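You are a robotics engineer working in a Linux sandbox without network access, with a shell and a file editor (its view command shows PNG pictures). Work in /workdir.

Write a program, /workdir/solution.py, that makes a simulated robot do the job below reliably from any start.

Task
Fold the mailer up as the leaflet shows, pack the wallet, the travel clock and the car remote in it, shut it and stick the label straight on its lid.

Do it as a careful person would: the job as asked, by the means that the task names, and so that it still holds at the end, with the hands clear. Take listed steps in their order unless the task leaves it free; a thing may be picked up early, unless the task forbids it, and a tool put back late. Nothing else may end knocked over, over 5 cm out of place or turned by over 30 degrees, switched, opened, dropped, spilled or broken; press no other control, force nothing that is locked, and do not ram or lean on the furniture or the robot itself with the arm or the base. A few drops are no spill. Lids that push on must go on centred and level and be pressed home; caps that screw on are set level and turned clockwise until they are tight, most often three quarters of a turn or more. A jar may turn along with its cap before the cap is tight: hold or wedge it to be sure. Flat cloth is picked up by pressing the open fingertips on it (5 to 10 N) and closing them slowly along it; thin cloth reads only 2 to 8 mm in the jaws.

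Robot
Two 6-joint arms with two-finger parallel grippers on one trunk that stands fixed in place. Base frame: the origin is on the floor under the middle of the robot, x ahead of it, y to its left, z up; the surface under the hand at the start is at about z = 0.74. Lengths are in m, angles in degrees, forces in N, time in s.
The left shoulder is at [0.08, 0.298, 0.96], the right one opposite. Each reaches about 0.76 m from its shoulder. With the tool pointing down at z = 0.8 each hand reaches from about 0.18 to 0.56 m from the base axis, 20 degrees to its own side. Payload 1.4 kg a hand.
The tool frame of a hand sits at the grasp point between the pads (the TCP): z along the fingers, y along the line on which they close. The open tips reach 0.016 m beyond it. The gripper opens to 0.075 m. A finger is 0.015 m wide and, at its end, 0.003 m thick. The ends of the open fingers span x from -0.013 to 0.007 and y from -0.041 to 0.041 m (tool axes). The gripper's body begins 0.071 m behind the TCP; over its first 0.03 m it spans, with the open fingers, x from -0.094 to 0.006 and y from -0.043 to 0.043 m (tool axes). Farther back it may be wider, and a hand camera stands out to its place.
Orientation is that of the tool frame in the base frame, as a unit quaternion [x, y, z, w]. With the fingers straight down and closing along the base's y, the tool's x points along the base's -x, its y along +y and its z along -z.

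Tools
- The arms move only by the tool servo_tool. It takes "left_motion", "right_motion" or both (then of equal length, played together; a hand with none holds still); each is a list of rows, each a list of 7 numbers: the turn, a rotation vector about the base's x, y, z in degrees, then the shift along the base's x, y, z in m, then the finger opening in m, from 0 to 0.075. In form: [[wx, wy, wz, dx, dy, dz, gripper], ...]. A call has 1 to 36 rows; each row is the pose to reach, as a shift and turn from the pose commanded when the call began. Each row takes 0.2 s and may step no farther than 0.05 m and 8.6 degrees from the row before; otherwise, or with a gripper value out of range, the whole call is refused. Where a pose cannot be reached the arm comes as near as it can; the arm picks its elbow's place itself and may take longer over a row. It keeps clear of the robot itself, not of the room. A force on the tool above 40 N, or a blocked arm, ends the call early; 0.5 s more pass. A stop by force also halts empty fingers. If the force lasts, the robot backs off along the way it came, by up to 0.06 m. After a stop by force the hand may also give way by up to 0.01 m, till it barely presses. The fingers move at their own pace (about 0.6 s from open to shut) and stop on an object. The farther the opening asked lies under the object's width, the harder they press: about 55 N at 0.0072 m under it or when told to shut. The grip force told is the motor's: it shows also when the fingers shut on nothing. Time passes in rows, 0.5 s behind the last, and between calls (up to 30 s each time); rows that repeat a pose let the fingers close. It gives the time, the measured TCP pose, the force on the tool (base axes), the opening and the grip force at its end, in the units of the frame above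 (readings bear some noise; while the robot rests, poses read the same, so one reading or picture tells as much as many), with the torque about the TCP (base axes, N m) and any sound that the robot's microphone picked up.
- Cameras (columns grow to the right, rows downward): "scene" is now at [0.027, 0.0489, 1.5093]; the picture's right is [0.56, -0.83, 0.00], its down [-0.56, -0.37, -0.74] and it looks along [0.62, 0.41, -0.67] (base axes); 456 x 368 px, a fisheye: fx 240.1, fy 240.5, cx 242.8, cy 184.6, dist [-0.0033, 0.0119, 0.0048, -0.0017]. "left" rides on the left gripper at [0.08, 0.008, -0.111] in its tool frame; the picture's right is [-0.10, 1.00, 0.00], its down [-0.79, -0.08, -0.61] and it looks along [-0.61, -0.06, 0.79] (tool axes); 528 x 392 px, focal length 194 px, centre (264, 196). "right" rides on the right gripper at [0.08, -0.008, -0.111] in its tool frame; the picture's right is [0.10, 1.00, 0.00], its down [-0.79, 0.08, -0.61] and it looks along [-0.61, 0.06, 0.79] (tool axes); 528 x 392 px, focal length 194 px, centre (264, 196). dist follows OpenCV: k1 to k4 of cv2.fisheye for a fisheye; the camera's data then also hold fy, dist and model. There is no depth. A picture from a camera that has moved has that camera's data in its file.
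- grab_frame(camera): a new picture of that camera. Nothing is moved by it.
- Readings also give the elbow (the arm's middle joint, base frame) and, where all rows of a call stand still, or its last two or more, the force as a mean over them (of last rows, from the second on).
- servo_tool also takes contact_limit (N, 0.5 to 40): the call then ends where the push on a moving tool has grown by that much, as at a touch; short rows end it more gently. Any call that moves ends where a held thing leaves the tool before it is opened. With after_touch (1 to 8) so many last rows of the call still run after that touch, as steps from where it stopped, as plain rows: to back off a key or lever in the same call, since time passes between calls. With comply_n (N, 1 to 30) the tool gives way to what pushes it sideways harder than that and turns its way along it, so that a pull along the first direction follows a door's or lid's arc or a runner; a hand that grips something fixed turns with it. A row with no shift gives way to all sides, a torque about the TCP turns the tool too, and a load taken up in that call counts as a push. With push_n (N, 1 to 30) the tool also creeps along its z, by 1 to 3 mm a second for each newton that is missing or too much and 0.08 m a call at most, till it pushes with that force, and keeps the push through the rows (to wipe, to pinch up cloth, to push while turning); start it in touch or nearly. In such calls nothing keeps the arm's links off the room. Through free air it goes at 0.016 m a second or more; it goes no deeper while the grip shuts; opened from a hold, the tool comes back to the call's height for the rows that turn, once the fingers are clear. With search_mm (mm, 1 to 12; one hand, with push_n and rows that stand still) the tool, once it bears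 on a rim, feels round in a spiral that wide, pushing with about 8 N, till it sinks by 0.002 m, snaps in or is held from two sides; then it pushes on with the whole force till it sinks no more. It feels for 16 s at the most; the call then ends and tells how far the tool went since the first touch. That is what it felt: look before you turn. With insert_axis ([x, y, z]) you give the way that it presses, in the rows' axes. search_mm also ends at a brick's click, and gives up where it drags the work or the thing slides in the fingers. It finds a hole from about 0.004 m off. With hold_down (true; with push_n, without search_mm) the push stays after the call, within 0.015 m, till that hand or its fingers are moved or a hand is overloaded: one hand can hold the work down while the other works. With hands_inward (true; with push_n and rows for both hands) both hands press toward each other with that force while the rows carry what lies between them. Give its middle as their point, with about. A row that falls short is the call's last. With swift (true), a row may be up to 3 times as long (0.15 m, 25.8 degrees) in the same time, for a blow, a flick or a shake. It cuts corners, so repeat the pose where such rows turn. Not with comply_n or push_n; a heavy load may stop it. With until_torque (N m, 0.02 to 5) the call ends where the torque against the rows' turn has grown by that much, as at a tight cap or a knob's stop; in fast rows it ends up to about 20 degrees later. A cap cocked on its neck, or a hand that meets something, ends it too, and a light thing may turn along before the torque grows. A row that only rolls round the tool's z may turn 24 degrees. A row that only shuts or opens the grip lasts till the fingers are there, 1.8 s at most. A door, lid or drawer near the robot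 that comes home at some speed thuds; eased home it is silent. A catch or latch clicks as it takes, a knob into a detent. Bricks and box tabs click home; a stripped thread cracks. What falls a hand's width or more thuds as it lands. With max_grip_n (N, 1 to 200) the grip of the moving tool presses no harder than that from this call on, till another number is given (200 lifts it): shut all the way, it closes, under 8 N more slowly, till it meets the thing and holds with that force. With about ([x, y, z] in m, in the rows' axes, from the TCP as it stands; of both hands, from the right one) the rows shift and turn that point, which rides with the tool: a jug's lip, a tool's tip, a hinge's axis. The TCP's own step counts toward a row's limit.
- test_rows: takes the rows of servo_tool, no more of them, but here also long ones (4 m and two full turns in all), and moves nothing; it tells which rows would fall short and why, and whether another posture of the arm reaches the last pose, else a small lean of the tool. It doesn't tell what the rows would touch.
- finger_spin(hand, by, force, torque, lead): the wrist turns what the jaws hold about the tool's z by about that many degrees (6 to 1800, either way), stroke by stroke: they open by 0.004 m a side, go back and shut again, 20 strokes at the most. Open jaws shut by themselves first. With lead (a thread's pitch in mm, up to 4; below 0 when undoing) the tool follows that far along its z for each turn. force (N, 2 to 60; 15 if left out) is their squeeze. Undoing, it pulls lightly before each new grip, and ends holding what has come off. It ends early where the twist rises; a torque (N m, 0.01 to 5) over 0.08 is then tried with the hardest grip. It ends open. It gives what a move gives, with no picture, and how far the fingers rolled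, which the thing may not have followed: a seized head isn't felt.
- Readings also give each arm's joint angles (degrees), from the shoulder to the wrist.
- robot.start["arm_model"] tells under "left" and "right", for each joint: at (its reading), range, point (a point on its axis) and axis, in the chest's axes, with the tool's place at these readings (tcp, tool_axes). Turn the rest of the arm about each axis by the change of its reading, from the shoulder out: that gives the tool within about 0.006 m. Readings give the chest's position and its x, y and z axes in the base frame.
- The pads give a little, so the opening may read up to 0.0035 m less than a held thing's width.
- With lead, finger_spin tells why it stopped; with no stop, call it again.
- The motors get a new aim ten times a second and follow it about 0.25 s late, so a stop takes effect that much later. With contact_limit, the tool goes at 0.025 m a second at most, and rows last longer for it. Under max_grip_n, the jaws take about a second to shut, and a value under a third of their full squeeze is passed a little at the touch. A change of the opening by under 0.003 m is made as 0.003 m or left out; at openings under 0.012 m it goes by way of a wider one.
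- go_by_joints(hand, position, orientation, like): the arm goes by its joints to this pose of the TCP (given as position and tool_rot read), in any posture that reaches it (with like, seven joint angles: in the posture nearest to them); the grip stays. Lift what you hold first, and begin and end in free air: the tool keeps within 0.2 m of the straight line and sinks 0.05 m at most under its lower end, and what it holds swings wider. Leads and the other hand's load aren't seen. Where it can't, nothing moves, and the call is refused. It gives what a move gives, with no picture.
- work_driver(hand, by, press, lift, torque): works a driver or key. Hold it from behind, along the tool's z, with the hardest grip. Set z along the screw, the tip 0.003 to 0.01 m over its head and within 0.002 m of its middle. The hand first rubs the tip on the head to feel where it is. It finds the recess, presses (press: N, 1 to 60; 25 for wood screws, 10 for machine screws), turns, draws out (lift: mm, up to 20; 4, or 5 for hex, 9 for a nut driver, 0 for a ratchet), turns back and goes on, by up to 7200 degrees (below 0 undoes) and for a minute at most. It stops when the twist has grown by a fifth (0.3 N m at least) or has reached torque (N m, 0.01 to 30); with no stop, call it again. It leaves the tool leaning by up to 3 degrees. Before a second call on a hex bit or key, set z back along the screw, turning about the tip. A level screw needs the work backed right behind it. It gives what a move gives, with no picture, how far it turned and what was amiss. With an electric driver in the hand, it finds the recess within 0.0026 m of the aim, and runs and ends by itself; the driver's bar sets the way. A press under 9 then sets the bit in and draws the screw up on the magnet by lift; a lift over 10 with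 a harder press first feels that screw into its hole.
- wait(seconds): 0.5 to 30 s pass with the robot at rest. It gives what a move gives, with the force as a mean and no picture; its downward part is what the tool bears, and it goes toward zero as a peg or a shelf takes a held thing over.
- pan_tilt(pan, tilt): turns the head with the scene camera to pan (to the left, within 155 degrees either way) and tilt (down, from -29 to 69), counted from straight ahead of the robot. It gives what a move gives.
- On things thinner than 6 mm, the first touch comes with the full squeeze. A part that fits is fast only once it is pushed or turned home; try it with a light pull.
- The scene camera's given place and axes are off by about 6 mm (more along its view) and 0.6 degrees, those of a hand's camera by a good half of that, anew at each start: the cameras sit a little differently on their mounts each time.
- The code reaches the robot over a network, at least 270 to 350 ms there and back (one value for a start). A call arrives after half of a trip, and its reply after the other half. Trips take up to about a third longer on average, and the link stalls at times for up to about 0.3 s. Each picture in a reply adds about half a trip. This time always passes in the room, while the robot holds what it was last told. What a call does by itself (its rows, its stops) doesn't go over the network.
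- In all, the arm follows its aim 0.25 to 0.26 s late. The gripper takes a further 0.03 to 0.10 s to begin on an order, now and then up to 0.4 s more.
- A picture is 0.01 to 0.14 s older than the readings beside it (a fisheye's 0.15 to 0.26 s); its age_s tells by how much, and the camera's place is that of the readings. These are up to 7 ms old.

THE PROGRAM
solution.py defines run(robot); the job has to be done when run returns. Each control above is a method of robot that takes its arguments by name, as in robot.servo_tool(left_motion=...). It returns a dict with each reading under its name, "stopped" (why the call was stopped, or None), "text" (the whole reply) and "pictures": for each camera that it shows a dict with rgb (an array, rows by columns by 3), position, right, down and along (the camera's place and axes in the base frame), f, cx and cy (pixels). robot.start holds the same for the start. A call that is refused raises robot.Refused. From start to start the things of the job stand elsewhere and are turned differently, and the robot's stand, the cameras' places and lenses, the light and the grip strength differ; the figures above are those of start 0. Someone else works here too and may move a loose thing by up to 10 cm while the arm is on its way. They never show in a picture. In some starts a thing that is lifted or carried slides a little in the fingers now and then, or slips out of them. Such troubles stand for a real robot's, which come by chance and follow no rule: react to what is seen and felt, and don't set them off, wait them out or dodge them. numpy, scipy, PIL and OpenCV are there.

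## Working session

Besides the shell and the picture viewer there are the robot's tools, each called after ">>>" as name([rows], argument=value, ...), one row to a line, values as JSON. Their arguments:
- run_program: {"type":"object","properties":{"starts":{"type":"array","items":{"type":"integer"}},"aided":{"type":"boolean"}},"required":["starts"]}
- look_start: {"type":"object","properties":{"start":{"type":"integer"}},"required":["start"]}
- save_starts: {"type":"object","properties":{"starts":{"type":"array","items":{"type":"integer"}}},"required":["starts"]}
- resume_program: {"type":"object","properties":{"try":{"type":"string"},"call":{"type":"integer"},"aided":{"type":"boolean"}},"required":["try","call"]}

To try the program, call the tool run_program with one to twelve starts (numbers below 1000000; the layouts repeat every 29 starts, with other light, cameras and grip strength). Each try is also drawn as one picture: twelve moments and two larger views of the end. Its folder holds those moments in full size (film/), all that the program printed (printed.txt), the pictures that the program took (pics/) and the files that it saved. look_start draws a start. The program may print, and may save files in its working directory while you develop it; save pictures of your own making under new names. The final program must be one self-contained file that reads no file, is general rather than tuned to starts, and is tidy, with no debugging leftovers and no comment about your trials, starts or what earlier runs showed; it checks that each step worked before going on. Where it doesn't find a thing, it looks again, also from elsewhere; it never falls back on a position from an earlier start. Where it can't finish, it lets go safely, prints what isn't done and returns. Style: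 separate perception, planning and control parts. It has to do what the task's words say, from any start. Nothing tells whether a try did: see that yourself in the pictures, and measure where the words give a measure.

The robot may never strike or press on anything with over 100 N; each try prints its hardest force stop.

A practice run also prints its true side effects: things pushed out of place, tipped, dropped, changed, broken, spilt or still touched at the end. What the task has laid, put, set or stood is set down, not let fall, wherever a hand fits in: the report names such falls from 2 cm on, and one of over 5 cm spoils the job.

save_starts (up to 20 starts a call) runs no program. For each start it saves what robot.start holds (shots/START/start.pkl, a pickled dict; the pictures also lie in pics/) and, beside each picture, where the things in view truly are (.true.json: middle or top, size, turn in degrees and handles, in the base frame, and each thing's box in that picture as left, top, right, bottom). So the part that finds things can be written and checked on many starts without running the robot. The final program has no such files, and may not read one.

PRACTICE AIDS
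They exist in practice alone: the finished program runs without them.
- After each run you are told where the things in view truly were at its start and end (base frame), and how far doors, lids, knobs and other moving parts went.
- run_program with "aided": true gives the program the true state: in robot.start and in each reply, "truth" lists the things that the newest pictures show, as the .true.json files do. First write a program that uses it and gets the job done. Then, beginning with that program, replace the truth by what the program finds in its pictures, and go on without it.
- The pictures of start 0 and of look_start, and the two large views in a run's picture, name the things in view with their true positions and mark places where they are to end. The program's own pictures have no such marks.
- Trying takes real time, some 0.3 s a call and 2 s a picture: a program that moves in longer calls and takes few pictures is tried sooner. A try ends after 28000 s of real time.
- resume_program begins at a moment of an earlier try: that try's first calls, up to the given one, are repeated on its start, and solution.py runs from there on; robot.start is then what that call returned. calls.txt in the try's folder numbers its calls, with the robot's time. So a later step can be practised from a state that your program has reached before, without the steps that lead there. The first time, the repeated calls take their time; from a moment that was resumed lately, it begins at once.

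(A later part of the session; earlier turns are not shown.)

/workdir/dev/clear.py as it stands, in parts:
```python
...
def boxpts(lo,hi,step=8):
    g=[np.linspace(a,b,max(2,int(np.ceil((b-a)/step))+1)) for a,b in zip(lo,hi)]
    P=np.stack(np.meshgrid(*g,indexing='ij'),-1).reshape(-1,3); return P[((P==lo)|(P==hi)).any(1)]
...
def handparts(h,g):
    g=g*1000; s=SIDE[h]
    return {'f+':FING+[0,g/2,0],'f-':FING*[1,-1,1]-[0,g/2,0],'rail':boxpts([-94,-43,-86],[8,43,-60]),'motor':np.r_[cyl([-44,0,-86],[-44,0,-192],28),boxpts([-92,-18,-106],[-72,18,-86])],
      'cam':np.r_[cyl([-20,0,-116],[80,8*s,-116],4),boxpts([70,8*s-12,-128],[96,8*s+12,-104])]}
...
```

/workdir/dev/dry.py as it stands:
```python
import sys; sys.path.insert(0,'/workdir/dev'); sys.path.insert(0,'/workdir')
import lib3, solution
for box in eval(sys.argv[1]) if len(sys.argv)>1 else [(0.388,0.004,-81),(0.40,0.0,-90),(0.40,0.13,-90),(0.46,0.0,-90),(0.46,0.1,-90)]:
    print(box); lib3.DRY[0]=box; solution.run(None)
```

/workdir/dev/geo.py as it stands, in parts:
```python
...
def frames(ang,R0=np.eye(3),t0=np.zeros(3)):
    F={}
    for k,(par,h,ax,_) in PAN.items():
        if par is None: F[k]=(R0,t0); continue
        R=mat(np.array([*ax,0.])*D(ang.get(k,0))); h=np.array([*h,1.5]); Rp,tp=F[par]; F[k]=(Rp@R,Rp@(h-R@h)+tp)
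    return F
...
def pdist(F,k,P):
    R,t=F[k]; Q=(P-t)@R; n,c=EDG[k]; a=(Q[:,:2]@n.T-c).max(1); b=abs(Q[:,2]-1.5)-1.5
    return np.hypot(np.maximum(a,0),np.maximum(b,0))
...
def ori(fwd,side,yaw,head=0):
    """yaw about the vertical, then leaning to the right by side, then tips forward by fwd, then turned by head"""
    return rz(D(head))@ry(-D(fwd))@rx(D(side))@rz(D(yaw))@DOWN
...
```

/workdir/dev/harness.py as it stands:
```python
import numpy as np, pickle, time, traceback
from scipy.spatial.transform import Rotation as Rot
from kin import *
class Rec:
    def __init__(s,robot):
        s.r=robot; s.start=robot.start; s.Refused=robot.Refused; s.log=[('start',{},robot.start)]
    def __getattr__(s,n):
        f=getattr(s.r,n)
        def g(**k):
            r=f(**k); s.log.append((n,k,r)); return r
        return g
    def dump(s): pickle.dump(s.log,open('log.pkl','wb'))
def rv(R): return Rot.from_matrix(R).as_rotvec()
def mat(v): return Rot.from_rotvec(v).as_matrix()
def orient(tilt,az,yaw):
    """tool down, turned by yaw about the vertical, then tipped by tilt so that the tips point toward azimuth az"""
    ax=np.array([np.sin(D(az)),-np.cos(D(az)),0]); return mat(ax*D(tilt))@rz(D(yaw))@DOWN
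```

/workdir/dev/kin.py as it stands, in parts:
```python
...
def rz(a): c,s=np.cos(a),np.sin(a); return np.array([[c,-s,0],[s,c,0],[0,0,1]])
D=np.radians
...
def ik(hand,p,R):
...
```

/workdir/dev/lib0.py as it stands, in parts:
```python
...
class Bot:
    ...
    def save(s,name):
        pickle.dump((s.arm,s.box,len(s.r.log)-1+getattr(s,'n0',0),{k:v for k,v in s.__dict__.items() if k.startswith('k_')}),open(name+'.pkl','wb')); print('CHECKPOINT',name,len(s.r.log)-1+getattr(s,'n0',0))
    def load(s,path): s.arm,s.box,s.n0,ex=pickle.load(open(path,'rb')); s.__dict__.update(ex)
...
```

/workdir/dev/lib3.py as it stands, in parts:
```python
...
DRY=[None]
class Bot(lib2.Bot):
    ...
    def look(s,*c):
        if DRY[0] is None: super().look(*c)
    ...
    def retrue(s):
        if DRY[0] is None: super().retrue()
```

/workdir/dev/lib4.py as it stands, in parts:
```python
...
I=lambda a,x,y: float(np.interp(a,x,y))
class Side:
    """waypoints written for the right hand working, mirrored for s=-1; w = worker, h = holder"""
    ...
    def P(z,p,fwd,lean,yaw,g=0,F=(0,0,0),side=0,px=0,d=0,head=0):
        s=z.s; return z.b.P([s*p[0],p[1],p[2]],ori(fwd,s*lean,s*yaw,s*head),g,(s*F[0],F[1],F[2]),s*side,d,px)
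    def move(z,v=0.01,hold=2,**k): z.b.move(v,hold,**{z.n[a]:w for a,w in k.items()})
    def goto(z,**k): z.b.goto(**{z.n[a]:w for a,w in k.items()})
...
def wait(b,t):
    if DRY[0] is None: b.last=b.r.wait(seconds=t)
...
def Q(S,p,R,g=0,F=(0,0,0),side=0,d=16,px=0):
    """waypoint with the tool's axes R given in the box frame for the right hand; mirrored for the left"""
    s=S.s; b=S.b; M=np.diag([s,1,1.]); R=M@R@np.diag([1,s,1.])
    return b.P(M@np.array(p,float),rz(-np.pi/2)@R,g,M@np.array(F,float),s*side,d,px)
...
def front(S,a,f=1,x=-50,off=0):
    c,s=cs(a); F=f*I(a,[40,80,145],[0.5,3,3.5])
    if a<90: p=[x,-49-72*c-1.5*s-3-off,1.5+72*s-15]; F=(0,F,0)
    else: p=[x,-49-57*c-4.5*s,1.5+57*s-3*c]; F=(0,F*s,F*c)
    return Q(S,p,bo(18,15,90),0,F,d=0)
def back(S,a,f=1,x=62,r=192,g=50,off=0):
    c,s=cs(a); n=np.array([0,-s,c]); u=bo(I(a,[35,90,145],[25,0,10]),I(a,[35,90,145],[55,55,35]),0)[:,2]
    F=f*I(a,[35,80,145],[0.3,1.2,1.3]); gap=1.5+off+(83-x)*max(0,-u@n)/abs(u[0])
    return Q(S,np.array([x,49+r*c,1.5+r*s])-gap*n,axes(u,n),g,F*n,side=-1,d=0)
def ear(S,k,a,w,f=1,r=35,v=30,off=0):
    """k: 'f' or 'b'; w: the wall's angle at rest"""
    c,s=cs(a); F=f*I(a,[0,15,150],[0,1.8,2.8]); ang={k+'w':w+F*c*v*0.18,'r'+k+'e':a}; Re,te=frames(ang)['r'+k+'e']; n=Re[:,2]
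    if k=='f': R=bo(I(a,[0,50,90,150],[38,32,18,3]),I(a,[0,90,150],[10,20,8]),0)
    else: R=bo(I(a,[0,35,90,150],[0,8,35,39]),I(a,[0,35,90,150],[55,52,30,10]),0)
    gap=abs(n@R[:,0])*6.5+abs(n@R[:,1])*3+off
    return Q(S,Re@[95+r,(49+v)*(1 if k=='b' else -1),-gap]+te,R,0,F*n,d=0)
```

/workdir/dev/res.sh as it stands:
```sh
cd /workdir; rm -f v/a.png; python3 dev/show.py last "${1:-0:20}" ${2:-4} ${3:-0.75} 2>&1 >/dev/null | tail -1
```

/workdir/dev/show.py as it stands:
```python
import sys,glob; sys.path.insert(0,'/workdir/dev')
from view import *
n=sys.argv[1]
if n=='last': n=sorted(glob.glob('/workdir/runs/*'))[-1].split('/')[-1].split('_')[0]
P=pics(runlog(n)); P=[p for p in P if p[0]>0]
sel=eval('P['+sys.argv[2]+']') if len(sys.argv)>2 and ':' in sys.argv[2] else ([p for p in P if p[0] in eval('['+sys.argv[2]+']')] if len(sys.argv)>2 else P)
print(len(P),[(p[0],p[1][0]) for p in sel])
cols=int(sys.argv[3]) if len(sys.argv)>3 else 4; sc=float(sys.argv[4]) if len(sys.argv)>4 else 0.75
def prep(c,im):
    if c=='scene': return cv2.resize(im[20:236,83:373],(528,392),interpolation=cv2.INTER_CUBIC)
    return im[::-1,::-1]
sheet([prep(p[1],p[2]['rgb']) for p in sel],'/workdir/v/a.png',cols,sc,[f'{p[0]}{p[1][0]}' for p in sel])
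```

```bash
cd /workdir/dev && cat > opt.py <<'E'
"""choose hand orientations along a contact path (right hand, box frame)"""
from geo import *
import itertools, clear
def bo(*a): return rz(np.pi/2)@ori(*a)
def cloud(g):
    H=clear.handparts('right',g/1000); return np.concatenate([H['f+'][::1],H['f-'][::1],H['rail'][::3],H['motor'][::3],H['cam'][::3],clear.boxpts([-94,-43,-86],[8,43,-60],30)])
def score(p,R,F,g,side,touch,boxes,P,near=20,cap=12,other=None,hand='right',extra=None):
    pt=np.array([0,side*g/2,16.]); s=1 if hand=='right' else -1; m=cap; why=''
    for bx in boxes:
        M=rz(D(bx[2])); a,mm=ik(hand,M@(p-R@pt)/1000+[bx[0],bx[1],0.74],M@R); v=min(np.degrees(mm)*1.5,(np.degrees(a[2])-18))
        if v<m: m,why=v,'ik'
    if m<-15: return m,why
    L=P-pt; Q=L@R.T+p; far=np.linalg.norm(L,axis=1)>near; w=np.minimum(1,np.linalg.norm(L,axis=1)/50)
    v=Q[far,2].min()
    if v<m: m,why=v,'table'
    if m<-15: return m,why
    for bx in boxes:
        W=Q@rz(D(bx[2])).T/1000+[bx[0],bx[1],0.74]; v=np.maximum(W[:,0]-0.165,np.maximum(W[:,2]-0.89,0.8-W[:,2])).min()*1000
        if v<m: m,why=v,'plat'
    for k in F:
        d=pdist(F,k,Q); v=(d[far]/w[far]).min() if k in touch else (d/np.maximum(w,0.3)).min()
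        if v<3: v=v-0.1*(d<4).sum()
        if v<m: m,why=v,k
    if extra:
        v=extra(Q,R)
        if v<m: m,why=v,'x'
    return m,why
def plan(steps,fw=range(-20,56,10),ln=range(-30,71,10),yw=range(-75,151,15),boxes=[(0.41,0.0,-90),(0.41,0.1,-90)],lam=0.03,**kw):
    """steps: (tag, point or f(R), angles, g, side, touch)"""
    G=list(itertools.product(fw,ln,yw)); Rs=np.array([bo(*v) for v in G]); S=[]
    for tag,p,ang,g,side,touch in steps:
        F=frames(ang); P=cloud(g); S.append([score(p(R) if callable(p) else np.array(p,float),R,F,g,side,touch,boxes,P,**kw) for R in Rs])
    C=np.degrees(np.arccos(np.clip((np.einsum('aij,bij->ab',Rs,Rs)-1)/2,-1,1))); C=lam*C*(1+C/20)
    cost=lambda s: np.array([(12-v)**2/12 for v,_ in s]); V=cost(S[0]); back=[]
    for s in S[1:]:
        T=V[:,None]+C; back.append(T.argmin(0)); V=T.min(0)+cost(s)
    i=[V.argmin()]
    for bk in back[::-1]: i.insert(0,bk[i[0]])
    print('cost %.1f'%V.min(),' | '.join('%s %s %.0f%s'%(st[0],G[j],s[j][0],s[j][1]) for st,s,j in zip(steps,S,i)))
    return S,G
E
cat > t13.py <<'E'
from opt import *
import sys
def st(k,a,r=35,v=30):
    ang=dict(fw=81,bw=79,liw=72,riw=50,rbe=88); ang['r'+k+'e']=a; Re,te=frames(ang)['r'+k+'e']; n=Re[:,2]
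    return (a,lambda R: Re@[95+r,(49+v)*(1 if k=='b' else -1),-(abs(n@R[:,0])*6.5+abs(n@R[:,1])*3)]+te,ang,0,0,('r'+k+'e',))
k=sys.argv[1]
plan([st(k,a,r=40) for a in (0,20,40,60,85,110,130,150)])
E
(time python3 t13.py b) 2>&1 | head -3 & python3 t13.py f; wait
```

```text
cost 2.6 0 (50, 10, -60) 9rbe | 20 (50, 10, -60) 11rbe | 40 (50, 10, -45) 12rbe | 60 (50, 10, -45) 12 | 85 (40, 10, -30) 12 | 110 (40, 10, -30) 12 | 130 (40, 10, -30) 12 | 150 (40, 10, -30) 11rbe

real	0m18.153s
cost 1.9 0 (40, 30, -45) 11riw | 20 (40, 30, -45) 12 | 40 (40, 30, -45) 12 | 60 (40, 30, -45) 12riw | 85 (30, 30, -45) 12 | 110 (30, 30, -45) 11rfe | 130 (30, 40, -45) 12 | 150 (20, 50, -30) 11rfe
```

```bash
cd /workdir/dev && sed -i 's/near=20,cap/near=9,cap/; s/v=Q\[far,2\].min()/v=(Q[far,2]\/w[far]).min()/' opt.py && python3 t13.py b & cd /workdir/dev; sleep 1; python3 t13.py f; wait
```

```text
cost 7.8 0 (-20, 70, 45) 10rbe | 20 (-20, 60, 45) 12 | 40 (-20, 50, 30) 8rlw | 60 (30, 40, -15) 11rlw | 85 (50, 30, -30) 12 | 110 (50, 30, -30) 12 | 130 (50, 30, -30) 12 | 150 (50, 30, -30) 9rbe
cost 3.0 0 (50, 30, -60) 10rfe | 20 (40, 30, -45) 11rfe | 40 (40, 30, -45) 12 | 60 (40, 30, -45) 12riw | 85 (30, 40, -30) 12 | 110 (30, 40, -30) 12 | 130 (30, 50, -30) 12 | 150 (20, 60, -15) 11rbe
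```

```bash
cd /workdir && python3 - <<'E'
s=open('dev/lib4.py').read()
a=s.index("    if k=='f': R=bo(I(a,[0,50"); c=s.index("    gap=abs(n@R")
s=s[:a]+"""    if k=='f': R=bo(I(a,[0,60,150],[42,38,25]),I(a,[0,60,150],[30,30,52]),I(a,[0,60,150],[-45,-45,-25]))
    else: x=[0,20,40,60,85]; R=bo(I(a,x,[-10,-10,0,30,45]),I(a,x,[58,56,50,40,30]),I(a,x,[30,30,15,-15,-30]))
"""+s[c:]
s=s.replace("f=1,r=35,v=30,off=0","f=1,r=38,v=33,off=0")
open('dev/lib4.py','w').write(s)
E
python3 dev/dry.py "[(0.409,0.035,-89)]" | sed 's/lb=0:f+.liw//'
```

```text
(0.409, 0.035, -89)
   at be 
   be45  rb=0:rail/riw
   be100  rb=1:rail/rlw
   be155  rb=0:f+/rlw
   at fe 
   fe45  rb=6:rail/riw
   fe100  rb=8:f+/rfe
   fe155  rb=0:f+/fw
```

```bash
cd /workdir && sed -i 's/I(a,x,\[-10,-10,0,30,45\]),I(a,x,\[58,56,50,40,30\]),I(a,x,\[30,30,15,-15,-30\])/I(a,x,[-18,-18,-15,30,48]),I(a,x,[60,58,50,42,30]),I(a,x,[45,45,25,-15,-30])/' dev/lib4.py && python3 dev/dry.py "[(0.409,0.035,-89)]" | sed 's/lb=0:f+.liw//'
```

```text
(0.409, 0.035, -89)
   at be 
   be45  rb=1:rail/rlw
   be100  rb=1:rail/rlw
   be155  rb=0:f+/rlw
   at fe 
   fe45  rb=6:rail/riw
   fe100  rb=8:f+/rfe
   fe155  rb=0:f+/fw
```

>>> resume_program(try="050_start11", call=104, aided=true)

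```text
start 11: the program crashed; ended at 309 s after 10 calls; force stops 0; side effects: post box left inner is still touched; picture: runs/051_start11/film.png
truly, at the start (base frame, m): mailer middle [0.388, 0.004, 0.741], turned -81.0 degrees; wallet middle [0.401, 0.49, 0.748], turned 153.0 degrees; mailer inside top [0.392, 0.005, 0.743], turned -81.0 degrees; travel clock middle [0.325, 0.33, 0.748], turned 50.0 degrees; car remote middle [0.535, -0.195, 0.748], turned 34.0 degrees; label middle [0.376, -0.354, 0.815], turned -106.0 degrees; mailer left inner wall middle [0.355, 0.213, 0.741], turned to -0.0 degrees (shut 90.0, open 0.0); mailer left wall top middle [0.361, 0.175, 0.741], turned to -0.0 degrees (shut 90.0, open 0.0); mailer left outer wall middle [0.367, 0.137, 0.741], turned to -0.0 degrees (shut 90.0, open 0.0); label feeder middle [0.422, -0.367, 0.777], turned -106.0 degrees; mailer left back ear middle [0.451, 0.133, 0.741], turned to 0.0 degrees (shut 90.0, open 0.0); mailer left front ear middle [0.288, 0.107, 0.741], turned to -0.0 degrees (shut 90.0, open 0.0); mailer left lid wing middle [0.534, 0.142, 0.741], turned to 0.0 degrees (shut 90.0, open 0.0); mailer back wall middle [0.471, 0.018, 0.741], turned to -0.0 degrees (shut 90.0, open 0.0); mailer front wall middle [0.305, -0.009, 0.741], turned to 0.0 degrees (shut 90.0, open 0.0); mailer lid middle [0.553, 0.031, 0.741], turned to -0.0 degrees (shut 90.0, open 0.0)
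truly, at the end (base frame, m): mailer middle [0.407, 0.035, 0.742], turned -89.0 degrees; wallet middle [0.401, 0.49, 0.748], turned 153.0 degrees; mailer inside top [0.411, 0.035, 0.743], turned -89.0 degrees; travel clock middle [0.325, 0.33, 0.748], turned 50.0 degrees; car remote middle [0.535, -0.195, 0.748], turned 34.0 degrees; label middle [0.376, -0.354, 0.815], turned -106.0 degrees; mailer left inner wall middle [0.405, 0.222, 0.774], turned to 70.9 degrees (shut 90.0, open 0.0); mailer left wall top middle [0.405, 0.207, 0.741], turned to 0.1 degrees (shut 90.0, open 0.0); mailer right front ear middle [0.354, -0.083, 0.775], turned to -1.3 degrees (shut 90.0, open 0.0); mailer left outer wall middle [0.406, 0.169, 0.741], turned to -0.0 degrees (shut 90.0, open 0.0); mailer left front ear middle [0.351, 0.15, 0.775], turned to -1.3 degrees (shut 90.0, open 0.0); mailer left back ear middle [0.473, 0.152, 0.77], turned to -1.3 degrees (shut 90.0, open 0.0); mailer right inner wall middle [0.409, -0.164, 0.768], turned to 49.2 degrees (shut 90.0, open 0.0); mailer right outer wall middle [0.409, -0.099, 0.742], turned to 0.0 degrees (shut 90.0, open 0.0); mailer right wall top middle [0.409, -0.138, 0.742], turned to 1.2 degrees (shut 90.0, open 0.0); mailer left lid wing middle [0.514, 0.149, 0.843], turned to 0.0 degrees (shut 90.0, open 0.0)
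truly, parts that move: mailer left inner wall turns from 90 (shut) to 0 (open) degrees: -0 at the start, -0 to 73.2 on the way, 70.9 at the end; mailer left wall top turns from 90 (shut) to 0 (open) degrees: -0 at the start, -0 to 8.9 on the way, 0.1 at the end; mailer left outer wall turns from 90 (shut) to 0 (open) degrees: -0 at the start, -0.1 to 6.1 on the way, -0 at the end; mailer left back ear turns from 90 (shut) to 0 (open) degrees: 0 at the start, -4.1 to 0 on the way, -1.3 at the end; mailer left front ear turns from 90 (shut) to 0 (open) degrees: -0 at the start, -3.7 to 0.3 on the way, -1.3 at the end; mailer left lid wing turns from 90 (shut) to 0 (open) degrees: 0 at the start, 0 to 0 on the way, 0 at the end; mailer back wall turns from 90 (shut) to 0 (open) degrees: -0 at the start, -0 to 53 on the way, 53 at the end; mailer front wall turns from 90 (shut) to 0 (open) degrees: 0 at the start, 0 to 137.5 on the way, 81.2 at the end
at be r [133  73  28] [ 1  5 -2] bw=79 fw=81 liw=71 riw=49 [0 1 2] 0 0
be45 r [124  26  34] [ 1  4 -2] bw=89 fw=81 liw=71 rbe=43 riw=49 [ 1 -1  3] -1 1
be100 r [88 18 45] [ 2 -1  1] bw=76 fw=81 liw=71 rbe=102 [ 0 -1  2] 0 1
be155 r [62 52 44] [ 2 -2  2] bw=53 fw=81 liw=71 rbe=148 [ 0 -1  2] 0 0
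rest r [125  38 105] [-1  0 -2] bw=59 fw=81 liw=71 rbe=87 riw=49 [ 0 -1  2] 0 0
NOTE right hand out of reach, approached as far as the arm can row 3 (row 3: the arm would meet the robot's body; short by 0.006 m and 0.0 degrees)
Traceback (most recent call last):
  File "solution.py", line 12, in run
    b.goto(r=ear(R,'f',0,81,v=100,off=15)); b.move(r=[ear(R,'f',0,81,off=12)]); b.st('at fe','r')
                                            ~~~~~~^^^^^^^^^^^^^^^^^^^^^^^^^^^^
  File "/workdir/dev/lib2.py", line 25, in move
    s.play({{'l':'left','r':'right'}[h]:s.lpath({'l':'left','r':'right'}[h],w,v) for h,w in k.items()},hold)
    ~~~~~~^^^^^^^^^^^^^^^^^^^^^^^^^^^^^^^^^^^^^^^^^^^^^^^^^^^^^^^^^^^^^^^^^^^^^^^^^^^^^^^^^^^^^^^^^^^^^^^^^^
  File "/workdir/dev/lib3.py", line 23, in play
    if DRY[0] is None: return super().play(paths,hold,**kw)
                              ~~~~~~~~~~~~^^^^^^^^^^^^^^^^^
  File "/workdir/dev/lib1.py", line 15, in play
    return super().play(out,hold,**kw)
           ~~~~~~~~~~~~^^^^^^^^^^^^^^^
  File "/workdir/dev/lib0.py", line 62, in play
    if 'out of reach' in k: raise RuntimeError(k)
                            ^^^^^^^^^^^^^^^^^^^^^
RuntimeError: right hand out of reach, approached as far as the arm can
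```

```bash
cd /workdir && sh dev/res.sh 0:9 2 1.0
```

```text
(no output)
```

View /workdir/v/a.png

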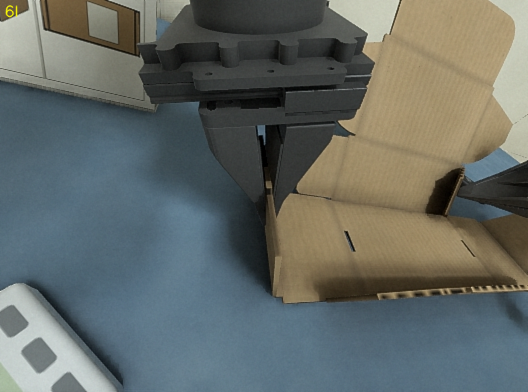

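```bash
cd /workdir && python3 - <<'E'
s=open('dev/lib4.py').read()
s=s.replace("I(a,[0,60,150],[42,38,25]),I(a,[0,60,150],[30,30,52])","I(a,[0,60,150],[28,32,25]),I(a,[0,60,150],[30,30,52])")
s+='''def side(S,ow,iw,g=0,n=0,fw=20,r=48):
    """pinch on the inner wall with the outer wall raised by ow"""
    c,s=cs(ow); c2,s2=cs(ow+iw); p=[98+77*c+r*c2,0,2+77*s+r*s2]
    return Q(S,p,ry(D(90-ow-iw))@bo(fw,0,0),g,(-n*c,0,-n*s))
def fork(S,x,z,g=75,F=(0,0,0),fw=27,y=2,ln=0): return Q(S,[x,y,z],bo(fw,ln,0),g,F,side=1,d=0)
'''
open('dev/lib4.py','w').write(s)
E
cat > solution.py <<'E'
import sys; sys.path.insert(0,'/workdir/dev')
from lib4 import *
def run(robot):
    b=Bot(robot); b.load('/workdir/runs/050_start11/walls.pkl'); R,L=Side(b,1),Side(b,-1)
    try:
        st=dict(fw=81,bw=79,liw=72,riw=50); b.skip=('liw','rbe')
        b.goto(r=R.P([215,90,100],0,55,0)); b.move(0.02,r=[ear(R,'b',0,79,off=20,r=60),ear(R,'b',0,79,off=12)])
        b.move(0.005,r=[ear(R,'b',a,79) for a in range(5,150,5)])
        wait(b,5); b.move(r=[ear(R,'b',a,79,0) for a in range(140,69,-10)]+[ear(R,'b',70,79,0,v=100,off=10)]); b.st('rest','r')
        st.update(rbe=88,bw=60); b.exp=st; b.skip=('liw','rfe')
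        b.goto(r=ear(R,'f',0,81,v=100,off=15)); b.move(r=[ear(R,'f',0,81,off=12)]); b.st('at fe','r'); b.exp=None
        b.move(0.005,r=[ear(R,'f',a,81) for a in range(5,150,5)]); b.st('fe','r')
        wait(b,5); b.move(r=[ear(R,'f',a,81,0) for a in range(140,69,-10)]+[ear(R,'f',70,81,0,v=100,off=10)]); b.st('rest','r')
        st.update(rfe=88,fw=60); b.exp=st; b.skip=('liw','fw','tf')
        b.goto(r=R.P([50,-115,120],18,15,90)); b.move(r=[front(R,55,0,50,off=10)]); b.exp=None; b.move(r=[front(R,a,1,50) for a in range(55,101,5)]); b.st('fw','r')
        b.move(0.02,r=[front(R,70,0,50),R.P([50,-95,130],18,15,90)]); b.st('rest','r'); st['fw']=80; b.exp=st
        b.goto(r=R.P([200,60,200],20,40,90,50)); b.goto(r=back(R,55,0,x=120,off=10)); b.move(r=[back(R,55,0,off=10)]); b.exp=None
        b.move(0.015,r=[back(R,a) for a in range(60,101,5)]); b.st('bw','r'); b.move(0.015,r=[back(R,a,0) for a in range(95,79,-5)]+[back(R,80,0,off=20),back(R,80,0,x=170,off=20)]); b.st('rest','r')
        b.retrue(); st['bw']=79; b.exp=st; b.skip=('liw','riw'); b.goto(r=R.P([230,20,170],10,40,30,30)); b.goto(r=side(R,0,50,30,r=110)); b.move(r=[side(R,0,50,30)]); b.move(r=[side(R,0,50)],hold=4); b.st('pinch','r'); b.look('l'); b.save('pinch')
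        b.exp=None
        b.move(r=[side(R,0,a) for a in range(55,91,5)]); b.st('iw','r')
        for a0,a1 in((0,20),(20,45),(45,80)):
            b.move(r=[side(R,a,min(90,135-a),n=3) for a in range(a0+5,a1+1,5)]); b.st('ow%d'%a1,'r')
        b.look('l'); b.move(r=[side(R,a,50) for a in range(75,49,-5)]); b.move(r=[side(R,50,50,30)],hold=4); b.move(r=[side(R,50,50,30,r=110)]); b.st('rest','r'); b.look('l','r'); b.save('raised')
    finally: b.r.dump()
E
python3 dev/dry.py "[(0.409,0.035,-89)]" | sed 's/lb=0:f+.liw//'
```

```text
(0.409, 0.035, -89)
   at fe 
   fw 
   bw 
   pinch  rb=0:f+/riwTraceback (most recent call last):
  File "/workdir/dev/dry.py", line 4, in <module>
    print(box); lib3.DRY[0]=box; solution.run(None)
                                 ~~~~~~~~~~~~^^^^^^
  File "/workdir/solution.py", line 23, in run
    b.move(r=[side(R,a,min(90,135-a),n=3) for a in range(a0+5,a1+1,5)]); b.st('ow%d'%a1,'r')
    ~~~~~~^^^^^^^^^^^^^^^^^^^^^^^^^^^^^^^^^^^^^^^^^^^^^^^^^^^^^^^^^^^^^
  File "/workdir/dev/lib2.py", line 25, in move
    s.play({{'l':'left','r':'right'}[h]:s.lpath({'l':'left','r':'right'}[h],w,v) for h,w in k.items()},hold)
                                        ~~~~~~~^^^^^^^^^^^^^^^^^^^^^^^^^^^^^^^^^
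  File "/workdir/dev/lib2.py", line 20, in lpath
    out+=super().lpath(h,[wp],v,w,g)
         ~~~~~~~~~~~~~^^^^^^^^^^^^^^
  File "/workdir/dev/lib1.py", line 24, in lpath
    if m<0: raise RuntimeError('UNREACHABLE %s %s %s'%(h,p,np.degrees(a).round()))
            ^^^^^^^^^^^^^^^^^^^^^^^^^^^^^^^^^^^^^^^^^^^^^^^^^^^^^^^^^^^^^^^^^^^^^^
RuntimeError: UNREACHABLE right [ 0.411 -0.062  0.846] [49. 67. 43. 88. 44. 44.]
```

```bash
cd /workdir && sed -i 's/(45,80)/(45,70)/; s/min(90,135-a)/min(90,120-a)/; s/range(75,49,-5)/range(65,34,-5)/; s/side(R,50,50,30/side(R,35,50,30/g' solution.py && sed -i 's/n=0,fw=20,r=48/n=0,fw=25,r=48/' dev/lib4.py && python3 dev/dry.py "[(0.409,0.035,-89)]" | sed 's/lb=0:f+.liw//'
```

```text
(0.409, 0.035, -89)
   at fe 
   fw 
   bw 
   pinch  rb=0:f+/riw
```

>>> resume_program(try="050_start11", call=104, aided=true)

```text
start 11: the program ran to its end; ended at 384 s after 35 calls; force stops 0; side effects: post box left inner is still touched; picture: runs/052_start11/film.png
truly, at the start (base frame, m): mailer middle [0.388, 0.004, 0.741], turned -81.0 degrees; wallet middle [0.401, 0.49, 0.748], turned 153.0 degrees; mailer inside top [0.392, 0.005, 0.743], turned -81.0 degrees; travel clock middle [0.325, 0.33, 0.748], turned 50.0 degrees; car remote middle [0.535, -0.195, 0.748], turned 34.0 degrees; label middle [0.376, -0.354, 0.815], turned -106.0 degrees; mailer left inner wall middle [0.355, 0.213, 0.741], turned to -0.0 degrees (shut 90.0, open 0.0); mailer left wall top middle [0.361, 0.175, 0.741], turned to -0.0 degrees (shut 90.0, open 0.0); mailer left outer wall middle [0.367, 0.137, 0.741], turned to -0.0 degrees (shut 90.0, open 0.0); label feeder middle [0.422, -0.367, 0.777], turned -106.0 degrees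; mailer left back ear middle [0.451, 0.133, 0.741], turned to 0.0 degrees (shut 90.0, open 0.0); mailer left front ear middle [0.288, 0.107, 0.741], turned to -0.0 degrees (shut 90.0, open 0.0); mailer left lid wing middle [0.534, 0.142, 0.741], turned to 0.0 degrees (shut 90.0, open 0.0); mailer back wall middle [0.471, 0.018, 0.741], turned to -0.0 degrees (shut 90.0, open 0.0); mailer front wall middle [0.305, -0.009, 0.741], turned to 0.0 degrees (shut 90.0, open 0.0); mailer lid middle [0.553, 0.031, 0.741], turned to -0.0 degrees (shut 90.0, open 0.0)
truly, at the end (base frame, m): mailer middle [0.409, 0.034, 0.742], turned -89.0 degrees; wallet middle [0.401, 0.49, 0.748], turned 153.0 degrees; mailer inside top [0.413, 0.034, 0.743], turned -89.0 degrees; travel clock middle [0.325, 0.33, 0.748], turned 50.0 degrees; car remote middle [0.535, -0.195, 0.748], turned 34.0 degrees; label middle [0.376, -0.354, 0.815], turned -106.0 degrees; mailer left inner wall middle [0.406, 0.221, 0.774], turned to 70.8 degrees (shut 90.0, open 0.0); mailer left wall top middle [0.406, 0.207, 0.741], turned to 0.0 degrees (shut 90.0, open 0.0); mailer left outer wall middle [0.406, 0.168, 0.741], turned to -0.0 degrees (shut 90.0, open 0.0); mailer right inner wall middle [0.411, -0.137, 0.814], turned to 49.9 degrees (shut 90.0, open 0.0); mailer left front ear middle [0.352, 0.15, 0.775], turned to -1.2 degrees (shut 90.0, open 0.0); mailer left back ear middle [0.463, 0.151, 0.775], turned to -1.3 degrees (shut 90.0, open 0.0); mailer right lid wing middle [0.48, -0.078, 0.857], turned to 1.3 degrees (shut 90.0, open 0.0); mailer right wall top middle [0.411, -0.129, 0.778], turned to 1.4 degrees (shut 90.0, open 0.0); mailer left lid wing middle [0.477, 0.148, 0.857],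 turned to 0.0 degrees (shut 90.0, open 0.0); mailer right back ear middle [0.444, -0.063, 0.779], turned to 82.6 degrees (shut 90.0, open 0.0)
truly, parts that move: mailer left inner wall turns from 90 (shut) to 0 (open) degrees: -0 at the start, -0 to 71 on the way, 70.8 at the end; mailer left wall top turns from 90 (shut) to 0 (open) degrees: -0 at the start, -0 to 0.3 on the way, 0 at the end; mailer left outer wall turns from 90 (shut) to 0 (open) degrees: -0 at the start, -0.6 to 1.2 on the way, -0 at the end; mailer left back ear turns from 90 (shut) to 0 (open) degrees: 0 at the start, -1.3 to 0 on the way, -1.3 at the end; mailer left front ear turns from 90 (shut) to 0 (open) degrees: -0 at the start, -1.3 to -0 on the way, -1.2 at the end; mailer left lid wing turns from 90 (shut) to 0 (open) degrees: 0 at the start, 0 to 0 on the way, 0 at the end; mailer back wall turns from 90 (shut) to 0 (open) degrees: -0 at the start, -0 to 61.4 on the way, 59.5 at the end; mailer front wall turns from 90 (shut) to 0 (open) degrees: 0 at the start, 0 to 92.9 on the way, 81.4 at the end
rest r [124  40 106] [ 0 -1 -2] bw=59 fw=81 liw=71 rbe=83 riw=49 [ 1 -1  2] 0 0
at fe r [133 -74  31] [ 0 -1  2] bw=59 fw=81 liw=71 rbe=83 riw=49 [ 1 -1  2] 0 0
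fe r [ 66 -47  41] [1 0 2] bw=59 fw=61 liw=71 rbe=83 rfe=155 [1 0 2] 0 0
rest r [122 -34 105] [-1  1 -2] bw=59 fw=65 liw=71 rbe=83 rfe=91 riw=49 [1 0 2] 0 0
fw r [ 52 -42  60] [ 2 -5  1] bw=59 fw=93 liw=71 rbe=83 rfe=91 [1 4 2] 1 0
rest r [ 51 -96 131] [ 1  0 -2] bw=59 fw=81 liw=71 rbe=83 rfe=91 [1 2 2] 0 0
bw r [ 61  18 189] [-1  4  0] bw=93 fw=81 l=10 liw=71 rfe=91 [1 0 2] 0 0
rest r [170  89 187] [-1  3  0] bw=80 fw=81 liw=71 rbe=83 riw=49 [1 0 2] 0 0
pinch r [206  -1  38] [0 0 1] bw=80 fw=81 liw=71 rbe=83 rfe=91 riw=49 [0 0 2] 0 0
CHECKPOINT pinch 129
iw r [175   0  51] [ 1 -3  2] bw=79 fw=81 liw=71 rbe=83 rfe=91 riw=84 [0 1 2] 0 0
ow20 r [152  -1  73] [ 5 -3  1] bw=79 fw=81 liw=71 rbe=83 rfe=91 riw=87 row=14 [0 1 4] 0 1
ow45 r [129  -1  94] [ 4 -2  0] bw=79 fw=81 liw=71 rbe=83 rfe=91 riw=74 row=40 [0 1 2] 0 0
ow70 r [104  -2 113] [ 4 -2  1] bw=79 fw=81 liw=71 rbe=83 rfe=91 riw=54 row=64 [0 1 2] 0 0
rest r [171   0 156] [ 0  0 -1] bw=79 fw=81 liw=71 rbe=83 riw=50 [0 1 2] 0 0
CHECKPOINT raised 139
```

```bash
cd /workdir && sh dev/res.sh 0:9 2 1.0
```

```text
(no output)
```

View /workdir/v/a.png

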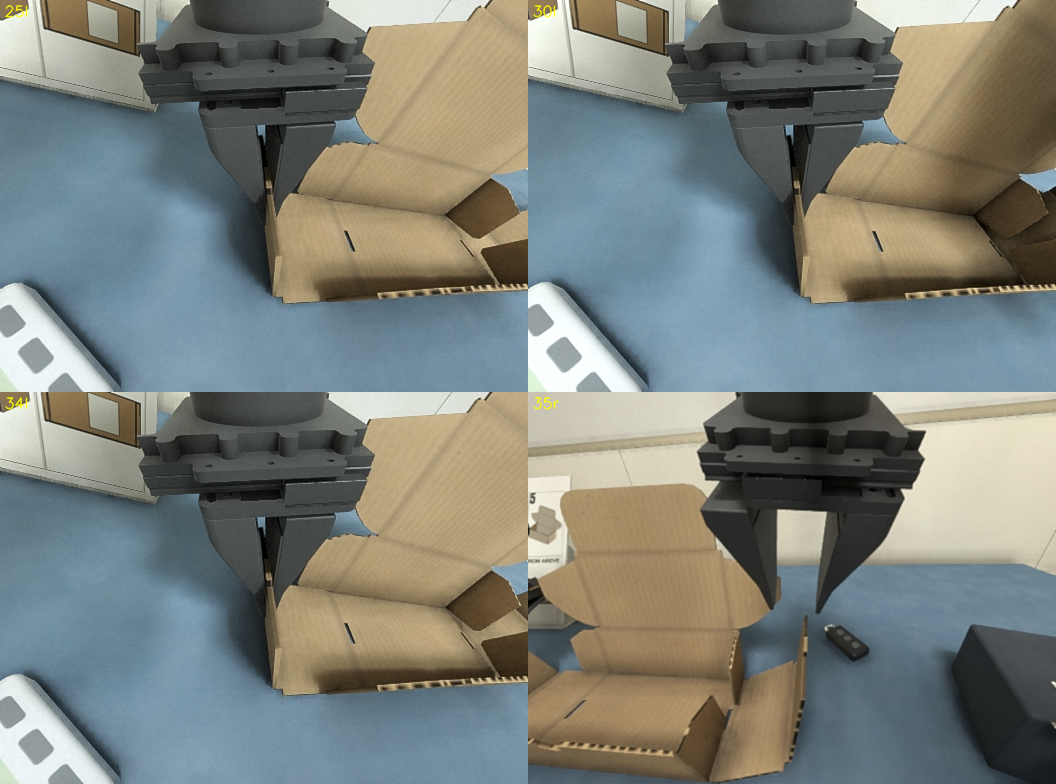

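```bash
cd /workdir && cat > solution.py <<'E'
import sys; sys.path.insert(0,'/workdir/dev')
from lib4 import *
def run(robot):
    b=Bot(robot); b.load('/workdir/runs/052_start11/raised.pkl'); R,L=Side(b,1),Side(b,-1)
    try:
        st=dict(fw=81,bw=79,liw=72,rfe=90,rbe=85); b.exp=st; b.skip=('liw',)
        b.move(0.02,r=[fork(R,200,150),fork(R,200,98)])
        for x,z,F in [(150,110,(-1,0,0)),(105,116,(-1.5,0,0)),(75,110,(-1.5,0,-0.5)),(56,97,(-1,0,-1.5)),(47,78,(0,0,-2)),(47,50,(0.5,0,-2)),(47,22,(1,0,-1))]:
            b.move(0.006,r=[fork(R,x,z,F=F,y=(z-22)*-0.2+8)]); b.st('%d,%d'%(x,z),'r')
            if z in(110,78,22): b.look('r')
        for g in(55,40,25,14,0):
            b.move(0.006,r=[fork(R,95.5-g/2-11*max(0,g-40)/35,22,g,y=8)],hold=4); b.st('g%d'%g,'r')
        print(b.last['text'][-600:] if DRY[0] is None else '')
        b.look('r','l'); wait(b,2); b.move(r=[fork(R,80,22,30,y=8)],hold=4); b.move(r=[fork(R,80,110,30,y=-30)]); b.st('rest','r'); b.look('r','l'); b.save('rolled')
    finally: b.r.dump()
E
python3 dev/dry.py "[(0.409,0.035,-89)]" | sed 's/lb=0:f+.liw//'
```

```text
(0.409, 0.035, -89)
   150,110 
   105,116 
   75,110 
   56,97 
   47,78 
   47,50 
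   47,22 
   g55 
   g40 
   g25  rb=8:f-/rbe
   g14  rb=2:f-/rbe
   g0  rb=0:f+/rfe

   rest 
```

>>> resume_program(try="052_start11", call=139, aided=true)

```text
start 11: the program ran to its end; ended at 425 s after 24 calls; force stops 0; side effects: post box left inner is still touched; picture: runs/053_start11/film.png
truly, at the start (base frame, m): mailer middle [0.388, 0.004, 0.741], turned -81.0 degrees; wallet middle [0.401, 0.49, 0.748], turned 153.0 degrees; mailer inside top [0.392, 0.005, 0.743], turned -81.0 degrees; travel clock middle [0.325, 0.33, 0.748], turned 50.0 degrees; car remote middle [0.535, -0.195, 0.748], turned 34.0 degrees; label middle [0.376, -0.354, 0.815], turned -106.0 degrees; mailer left inner wall middle [0.355, 0.213, 0.741], turned to -0.0 degrees (shut 90.0, open 0.0); mailer left wall top middle [0.361, 0.175, 0.741], turned to -0.0 degrees (shut 90.0, open 0.0); mailer left outer wall middle [0.367, 0.137, 0.741], turned to -0.0 degrees (shut 90.0, open 0.0); label feeder middle [0.422, -0.367, 0.777], turned -106.0 degrees; mailer left back ear middle [0.451, 0.133, 0.741], turned to 0.0 degrees (shut 90.0, open 0.0); mailer left front ear middle [0.288, 0.107, 0.741], turned to -0.0 degrees (shut 90.0, open 0.0); mailer left lid wing middle [0.534, 0.142, 0.741], turned to 0.0 degrees (shut 90.0, open 0.0); mailer back wall middle [0.471, 0.018, 0.741], turned to -0.0 degrees (shut 90.0, open 0.0); mailer front wall middle [0.305, -0.009, 0.741], turned to 0.0 degrees (shut 90.0, open 0.0); mailer lid middle [0.553, 0.031, 0.741], turned to -0.0 degrees (shut 90.0, open 0.0)
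truly, at the end (base frame, m): mailer middle [0.409, 0.034, 0.742], turned -89.0 degrees; wallet middle [0.401, 0.49, 0.748], turned 153.0 degrees; mailer inside top [0.413, 0.034, 0.743], turned -89.0 degrees; travel clock middle [0.325, 0.33, 0.748], turned 50.0 degrees; car remote middle [0.535, -0.195, 0.748], turned 34.0 degrees; label middle [0.376, -0.354, 0.815], turned -106.0 degrees; mailer left inner wall middle [0.406, 0.221, 0.774], turned to 70.8 degrees (shut 90.0, open 0.0); mailer left wall top middle [0.406, 0.207, 0.741], turned to 0.3 degrees (shut 90.0, open 0.0); mailer left outer wall middle [0.406, 0.168, 0.742], turned to -0.4 degrees (shut 90.0, open 0.0); mailer right front ear middle [0.377, -0.062, 0.778], turned to 88.8 degrees (shut 90.0, open 0.0); mailer left front ear middle [0.352, 0.15, 0.775], turned to -1.2 degrees (shut 90.0, open 0.0); mailer left back ear middle [0.463, 0.151, 0.775], turned to -1.3 degrees (shut 90.0, open 0.0); mailer right lid wing middle [0.481, -0.078, 0.857], turned to 1.3 degrees (shut 90.0, open 0.0); mailer right back ear middle [0.445, -0.063, 0.779], turned to 82.7 degrees (shut 90.0, open 0.0); mailer right inner wall middle [0.411, -0.147, 0.804], turned to 49.5 degrees (shut 90.0, open 0.0); mailer right outer wall middle [0.411, -0.097, 0.755], turned to 22.1 degrees (shut 90.0, open 0.0)
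truly, parts that move: mailer left inner wall turns from 90 (shut) to 0 (open) degrees: -0 at the start, -0 to 71 on the way, 70.8 at the end; mailer left wall top turns from 90 (shut) to 0 (open) degrees: -0 at the start, -0 to 0.3 on the way, 0.3 at the end; mailer left outer wall turns from 90 (shut) to 0 (open) degrees: -0 at the start, -0.6 to 1.2 on the way, -0.4 at the end; mailer left back ear turns from 90 (shut) to 0 (open) degrees: 0 at the start, -1.3 to 0 on the way, -1.3 at the end; mailer left front ear turns from 90 (shut) to 0 (open) degrees: -0 at the start, -1.3 to -0 on the way, -1.2 at the end; mailer left lid wing turns from 90 (shut) to 0 (open) degrees: 0 at the start, 0 to 0 on the way, 0 at the end; mailer back wall turns from 90 (shut) to 0 (open) degrees: -0 at the start, -0 to 61.4 on the way, 59.5 at the end; mailer front wall turns from 90 (shut) to 0 (open) degrees: 0 at the start, 0 to 92.9 on the way, 81.4 at the end
150,110 r [145  -7 112] [ 2 -2  0] bw=79 fw=81 liw=71 rfe=91 riw=63 row=40 rwt=3 [0 1 2] 0 0
105,116 r [ 99 -10 118] [ 2 -1  0] bw=79 fw=81 liw=71 rfe=91 riw=72 row=56 rwt=5 [0 1 2] 0 0
75,110 r [ 66 -12 111] [ 2 -2  0] bw=79 fw=81 liw=71 rbe=83 rfe=91 riw=50 [0 1 2] 0 0
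56,97 r [ 53 -11  92] [ 2 -2  0] bw=79 fw=81 liw=71 rbe=83 rfe=91 riw=50 row=28 [0 1 2] 0 0
47,78 r [52 -9 70] [ 2 -1  0] bw=79 fw=81 liw=71 rbe=83 rfe=91 riw=50 row=28 [0 1 2] 0 0
47,50 r [57 -5 40] [ 1 -1  1] bw=79 fw=81 liw=71 rbe=83 rfe=91 riw=50 row=28 [0 1 2] 0 0
47,22 r [58  2 14] [ 1 -3  2] bw=79 fw=81 liw=71 rbe=83 rfe=91 riw=50 row=17 [0 1 2] 0 0
g55 r [63  6 20] [-2  1 -1] bw=79 fw=81 liw=71 rbe=83 rfe=91 riw=50 row=22 [0 1 2] 0 0
g40 r [75  8 21] [-2  2 -1] bw=79 fw=81 liw=71 rbe=83 rfe=91 riw=50 row=22 [0 1 2] 0 0
g25 r [83  8 21] [-1  0 -1] bw=79 fw=81 liw=71 rbe=83 rfe=91 riw=50 row=22 [0 1 2] 0 0
g14 r [89  7 20] [0 0 0] bw=79 fw=81 liw=71 rbe=83 rfe=91 riw=50 row=22 [0 1 2] 0 0
g0 r [96  7 21] [-2  2  0] bw=79 fw=81 liw=71 rbe=88 rfe=88 riw=50 row=22 [0 1 2] 0 0
, 2.9]
left_elbow: [0.2479, 0.289, 1.1642]
right_position: [0.4103, -0.0559, 0.7784]
right_tool_rot: [-0.036, 0.968, -0.003, 0.248]
right_contact_force: [1.6, 2.8, 0.3]
right_mean force: [1.77, 1.9, -0.23]
right_ft_torque: [-0.11, 0.06, 0.02]
right_width: 0.0019
right_gripper_force: 55.9
right_joint angles: [38.4, 35.1, 0.0, 108.9, 12.3, 106.7, 30.6]
right_elbow: [0.195, -0.1931, 1.1759]
right joints allow a turn about the tool's z of: [90.0, -150.0]
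chest position: [-0.0002, 0.0002, 0.96]
chest axes: [[1.0, 0.0, 0.0001], [0.0, 1.0, 0.0001], [-0.0001, -0.0001, 1.0]]
head pan, tilt: [0.1, 61.9]
rest r [ 79 -30 110] [ 0  1 -1] bw=78 fw=81 liw=71 rbe=83 rfe=89 riw=50 row=22 [0 1 2] 0 0
CHECKPOINT rolled 163
```

```bash
cd /workdir && sh dev/res.sh 1:9 4 0.8
```

```text
(no output)
```

View /workdir/v/a.png

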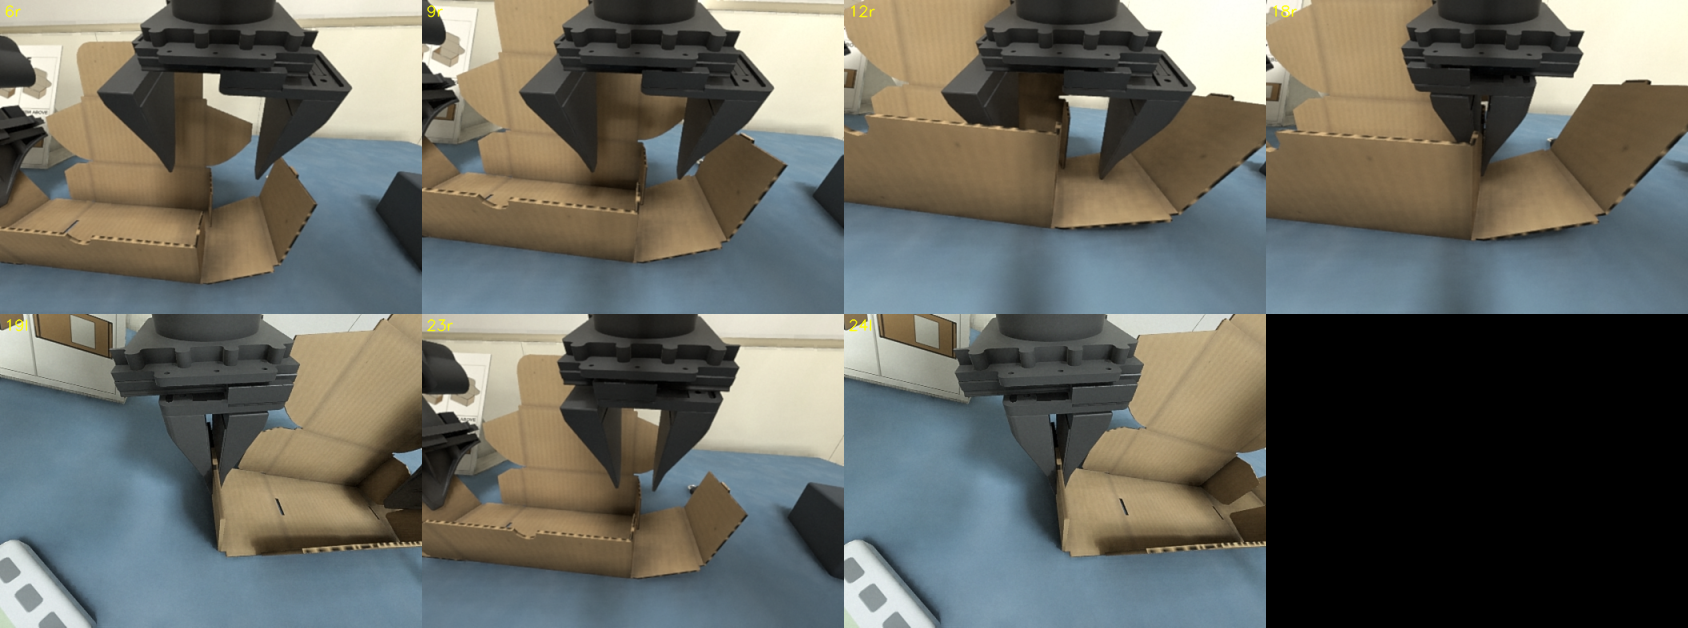

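```bash
cd /workdir && python3 - <<'E'
s=open('solution.py').read()
a=s.index("        b.move(0.02,r=[fork(R,200,150)"); c=s.index("            b.move(0.006,r=[fork(R,x,z")
s=s[:a]+"""        b.move(0.02,r=[fork(R,200,150),fork(R,200,80)])
        for x,z,F in [(134,97,(-1,0,0)),(95,100,(-1.5,0,-0.5)),(66,88,(-1.5,0,-1.5)),(57,72,(-1,0,-2.5)),(51,48,(0.3,0,-2)),(50,22,(1,0,-1))]:
"""+s[c:]
s=s.replace("z in(110,78,22)","z in(100,72,22)").replace("95.5-g/2-11*max(0,g-40)/35","95.5-g/2-8*max(0,g-40)/35").replace("""        print(b.last['text'][-600:] if DRY[0] is None else '')\n""","")
open('solution.py','w').write(s)
E
python3 dev/dry.py "[(0.409,0.035,-89)]" | sed 's/lb=0:f+.liw//' | grep =
```

```text
   g25  rb=8:f-/rbe
   g14  rb=2:f-/rbe
   g0  rb=0:f+/rfe
```

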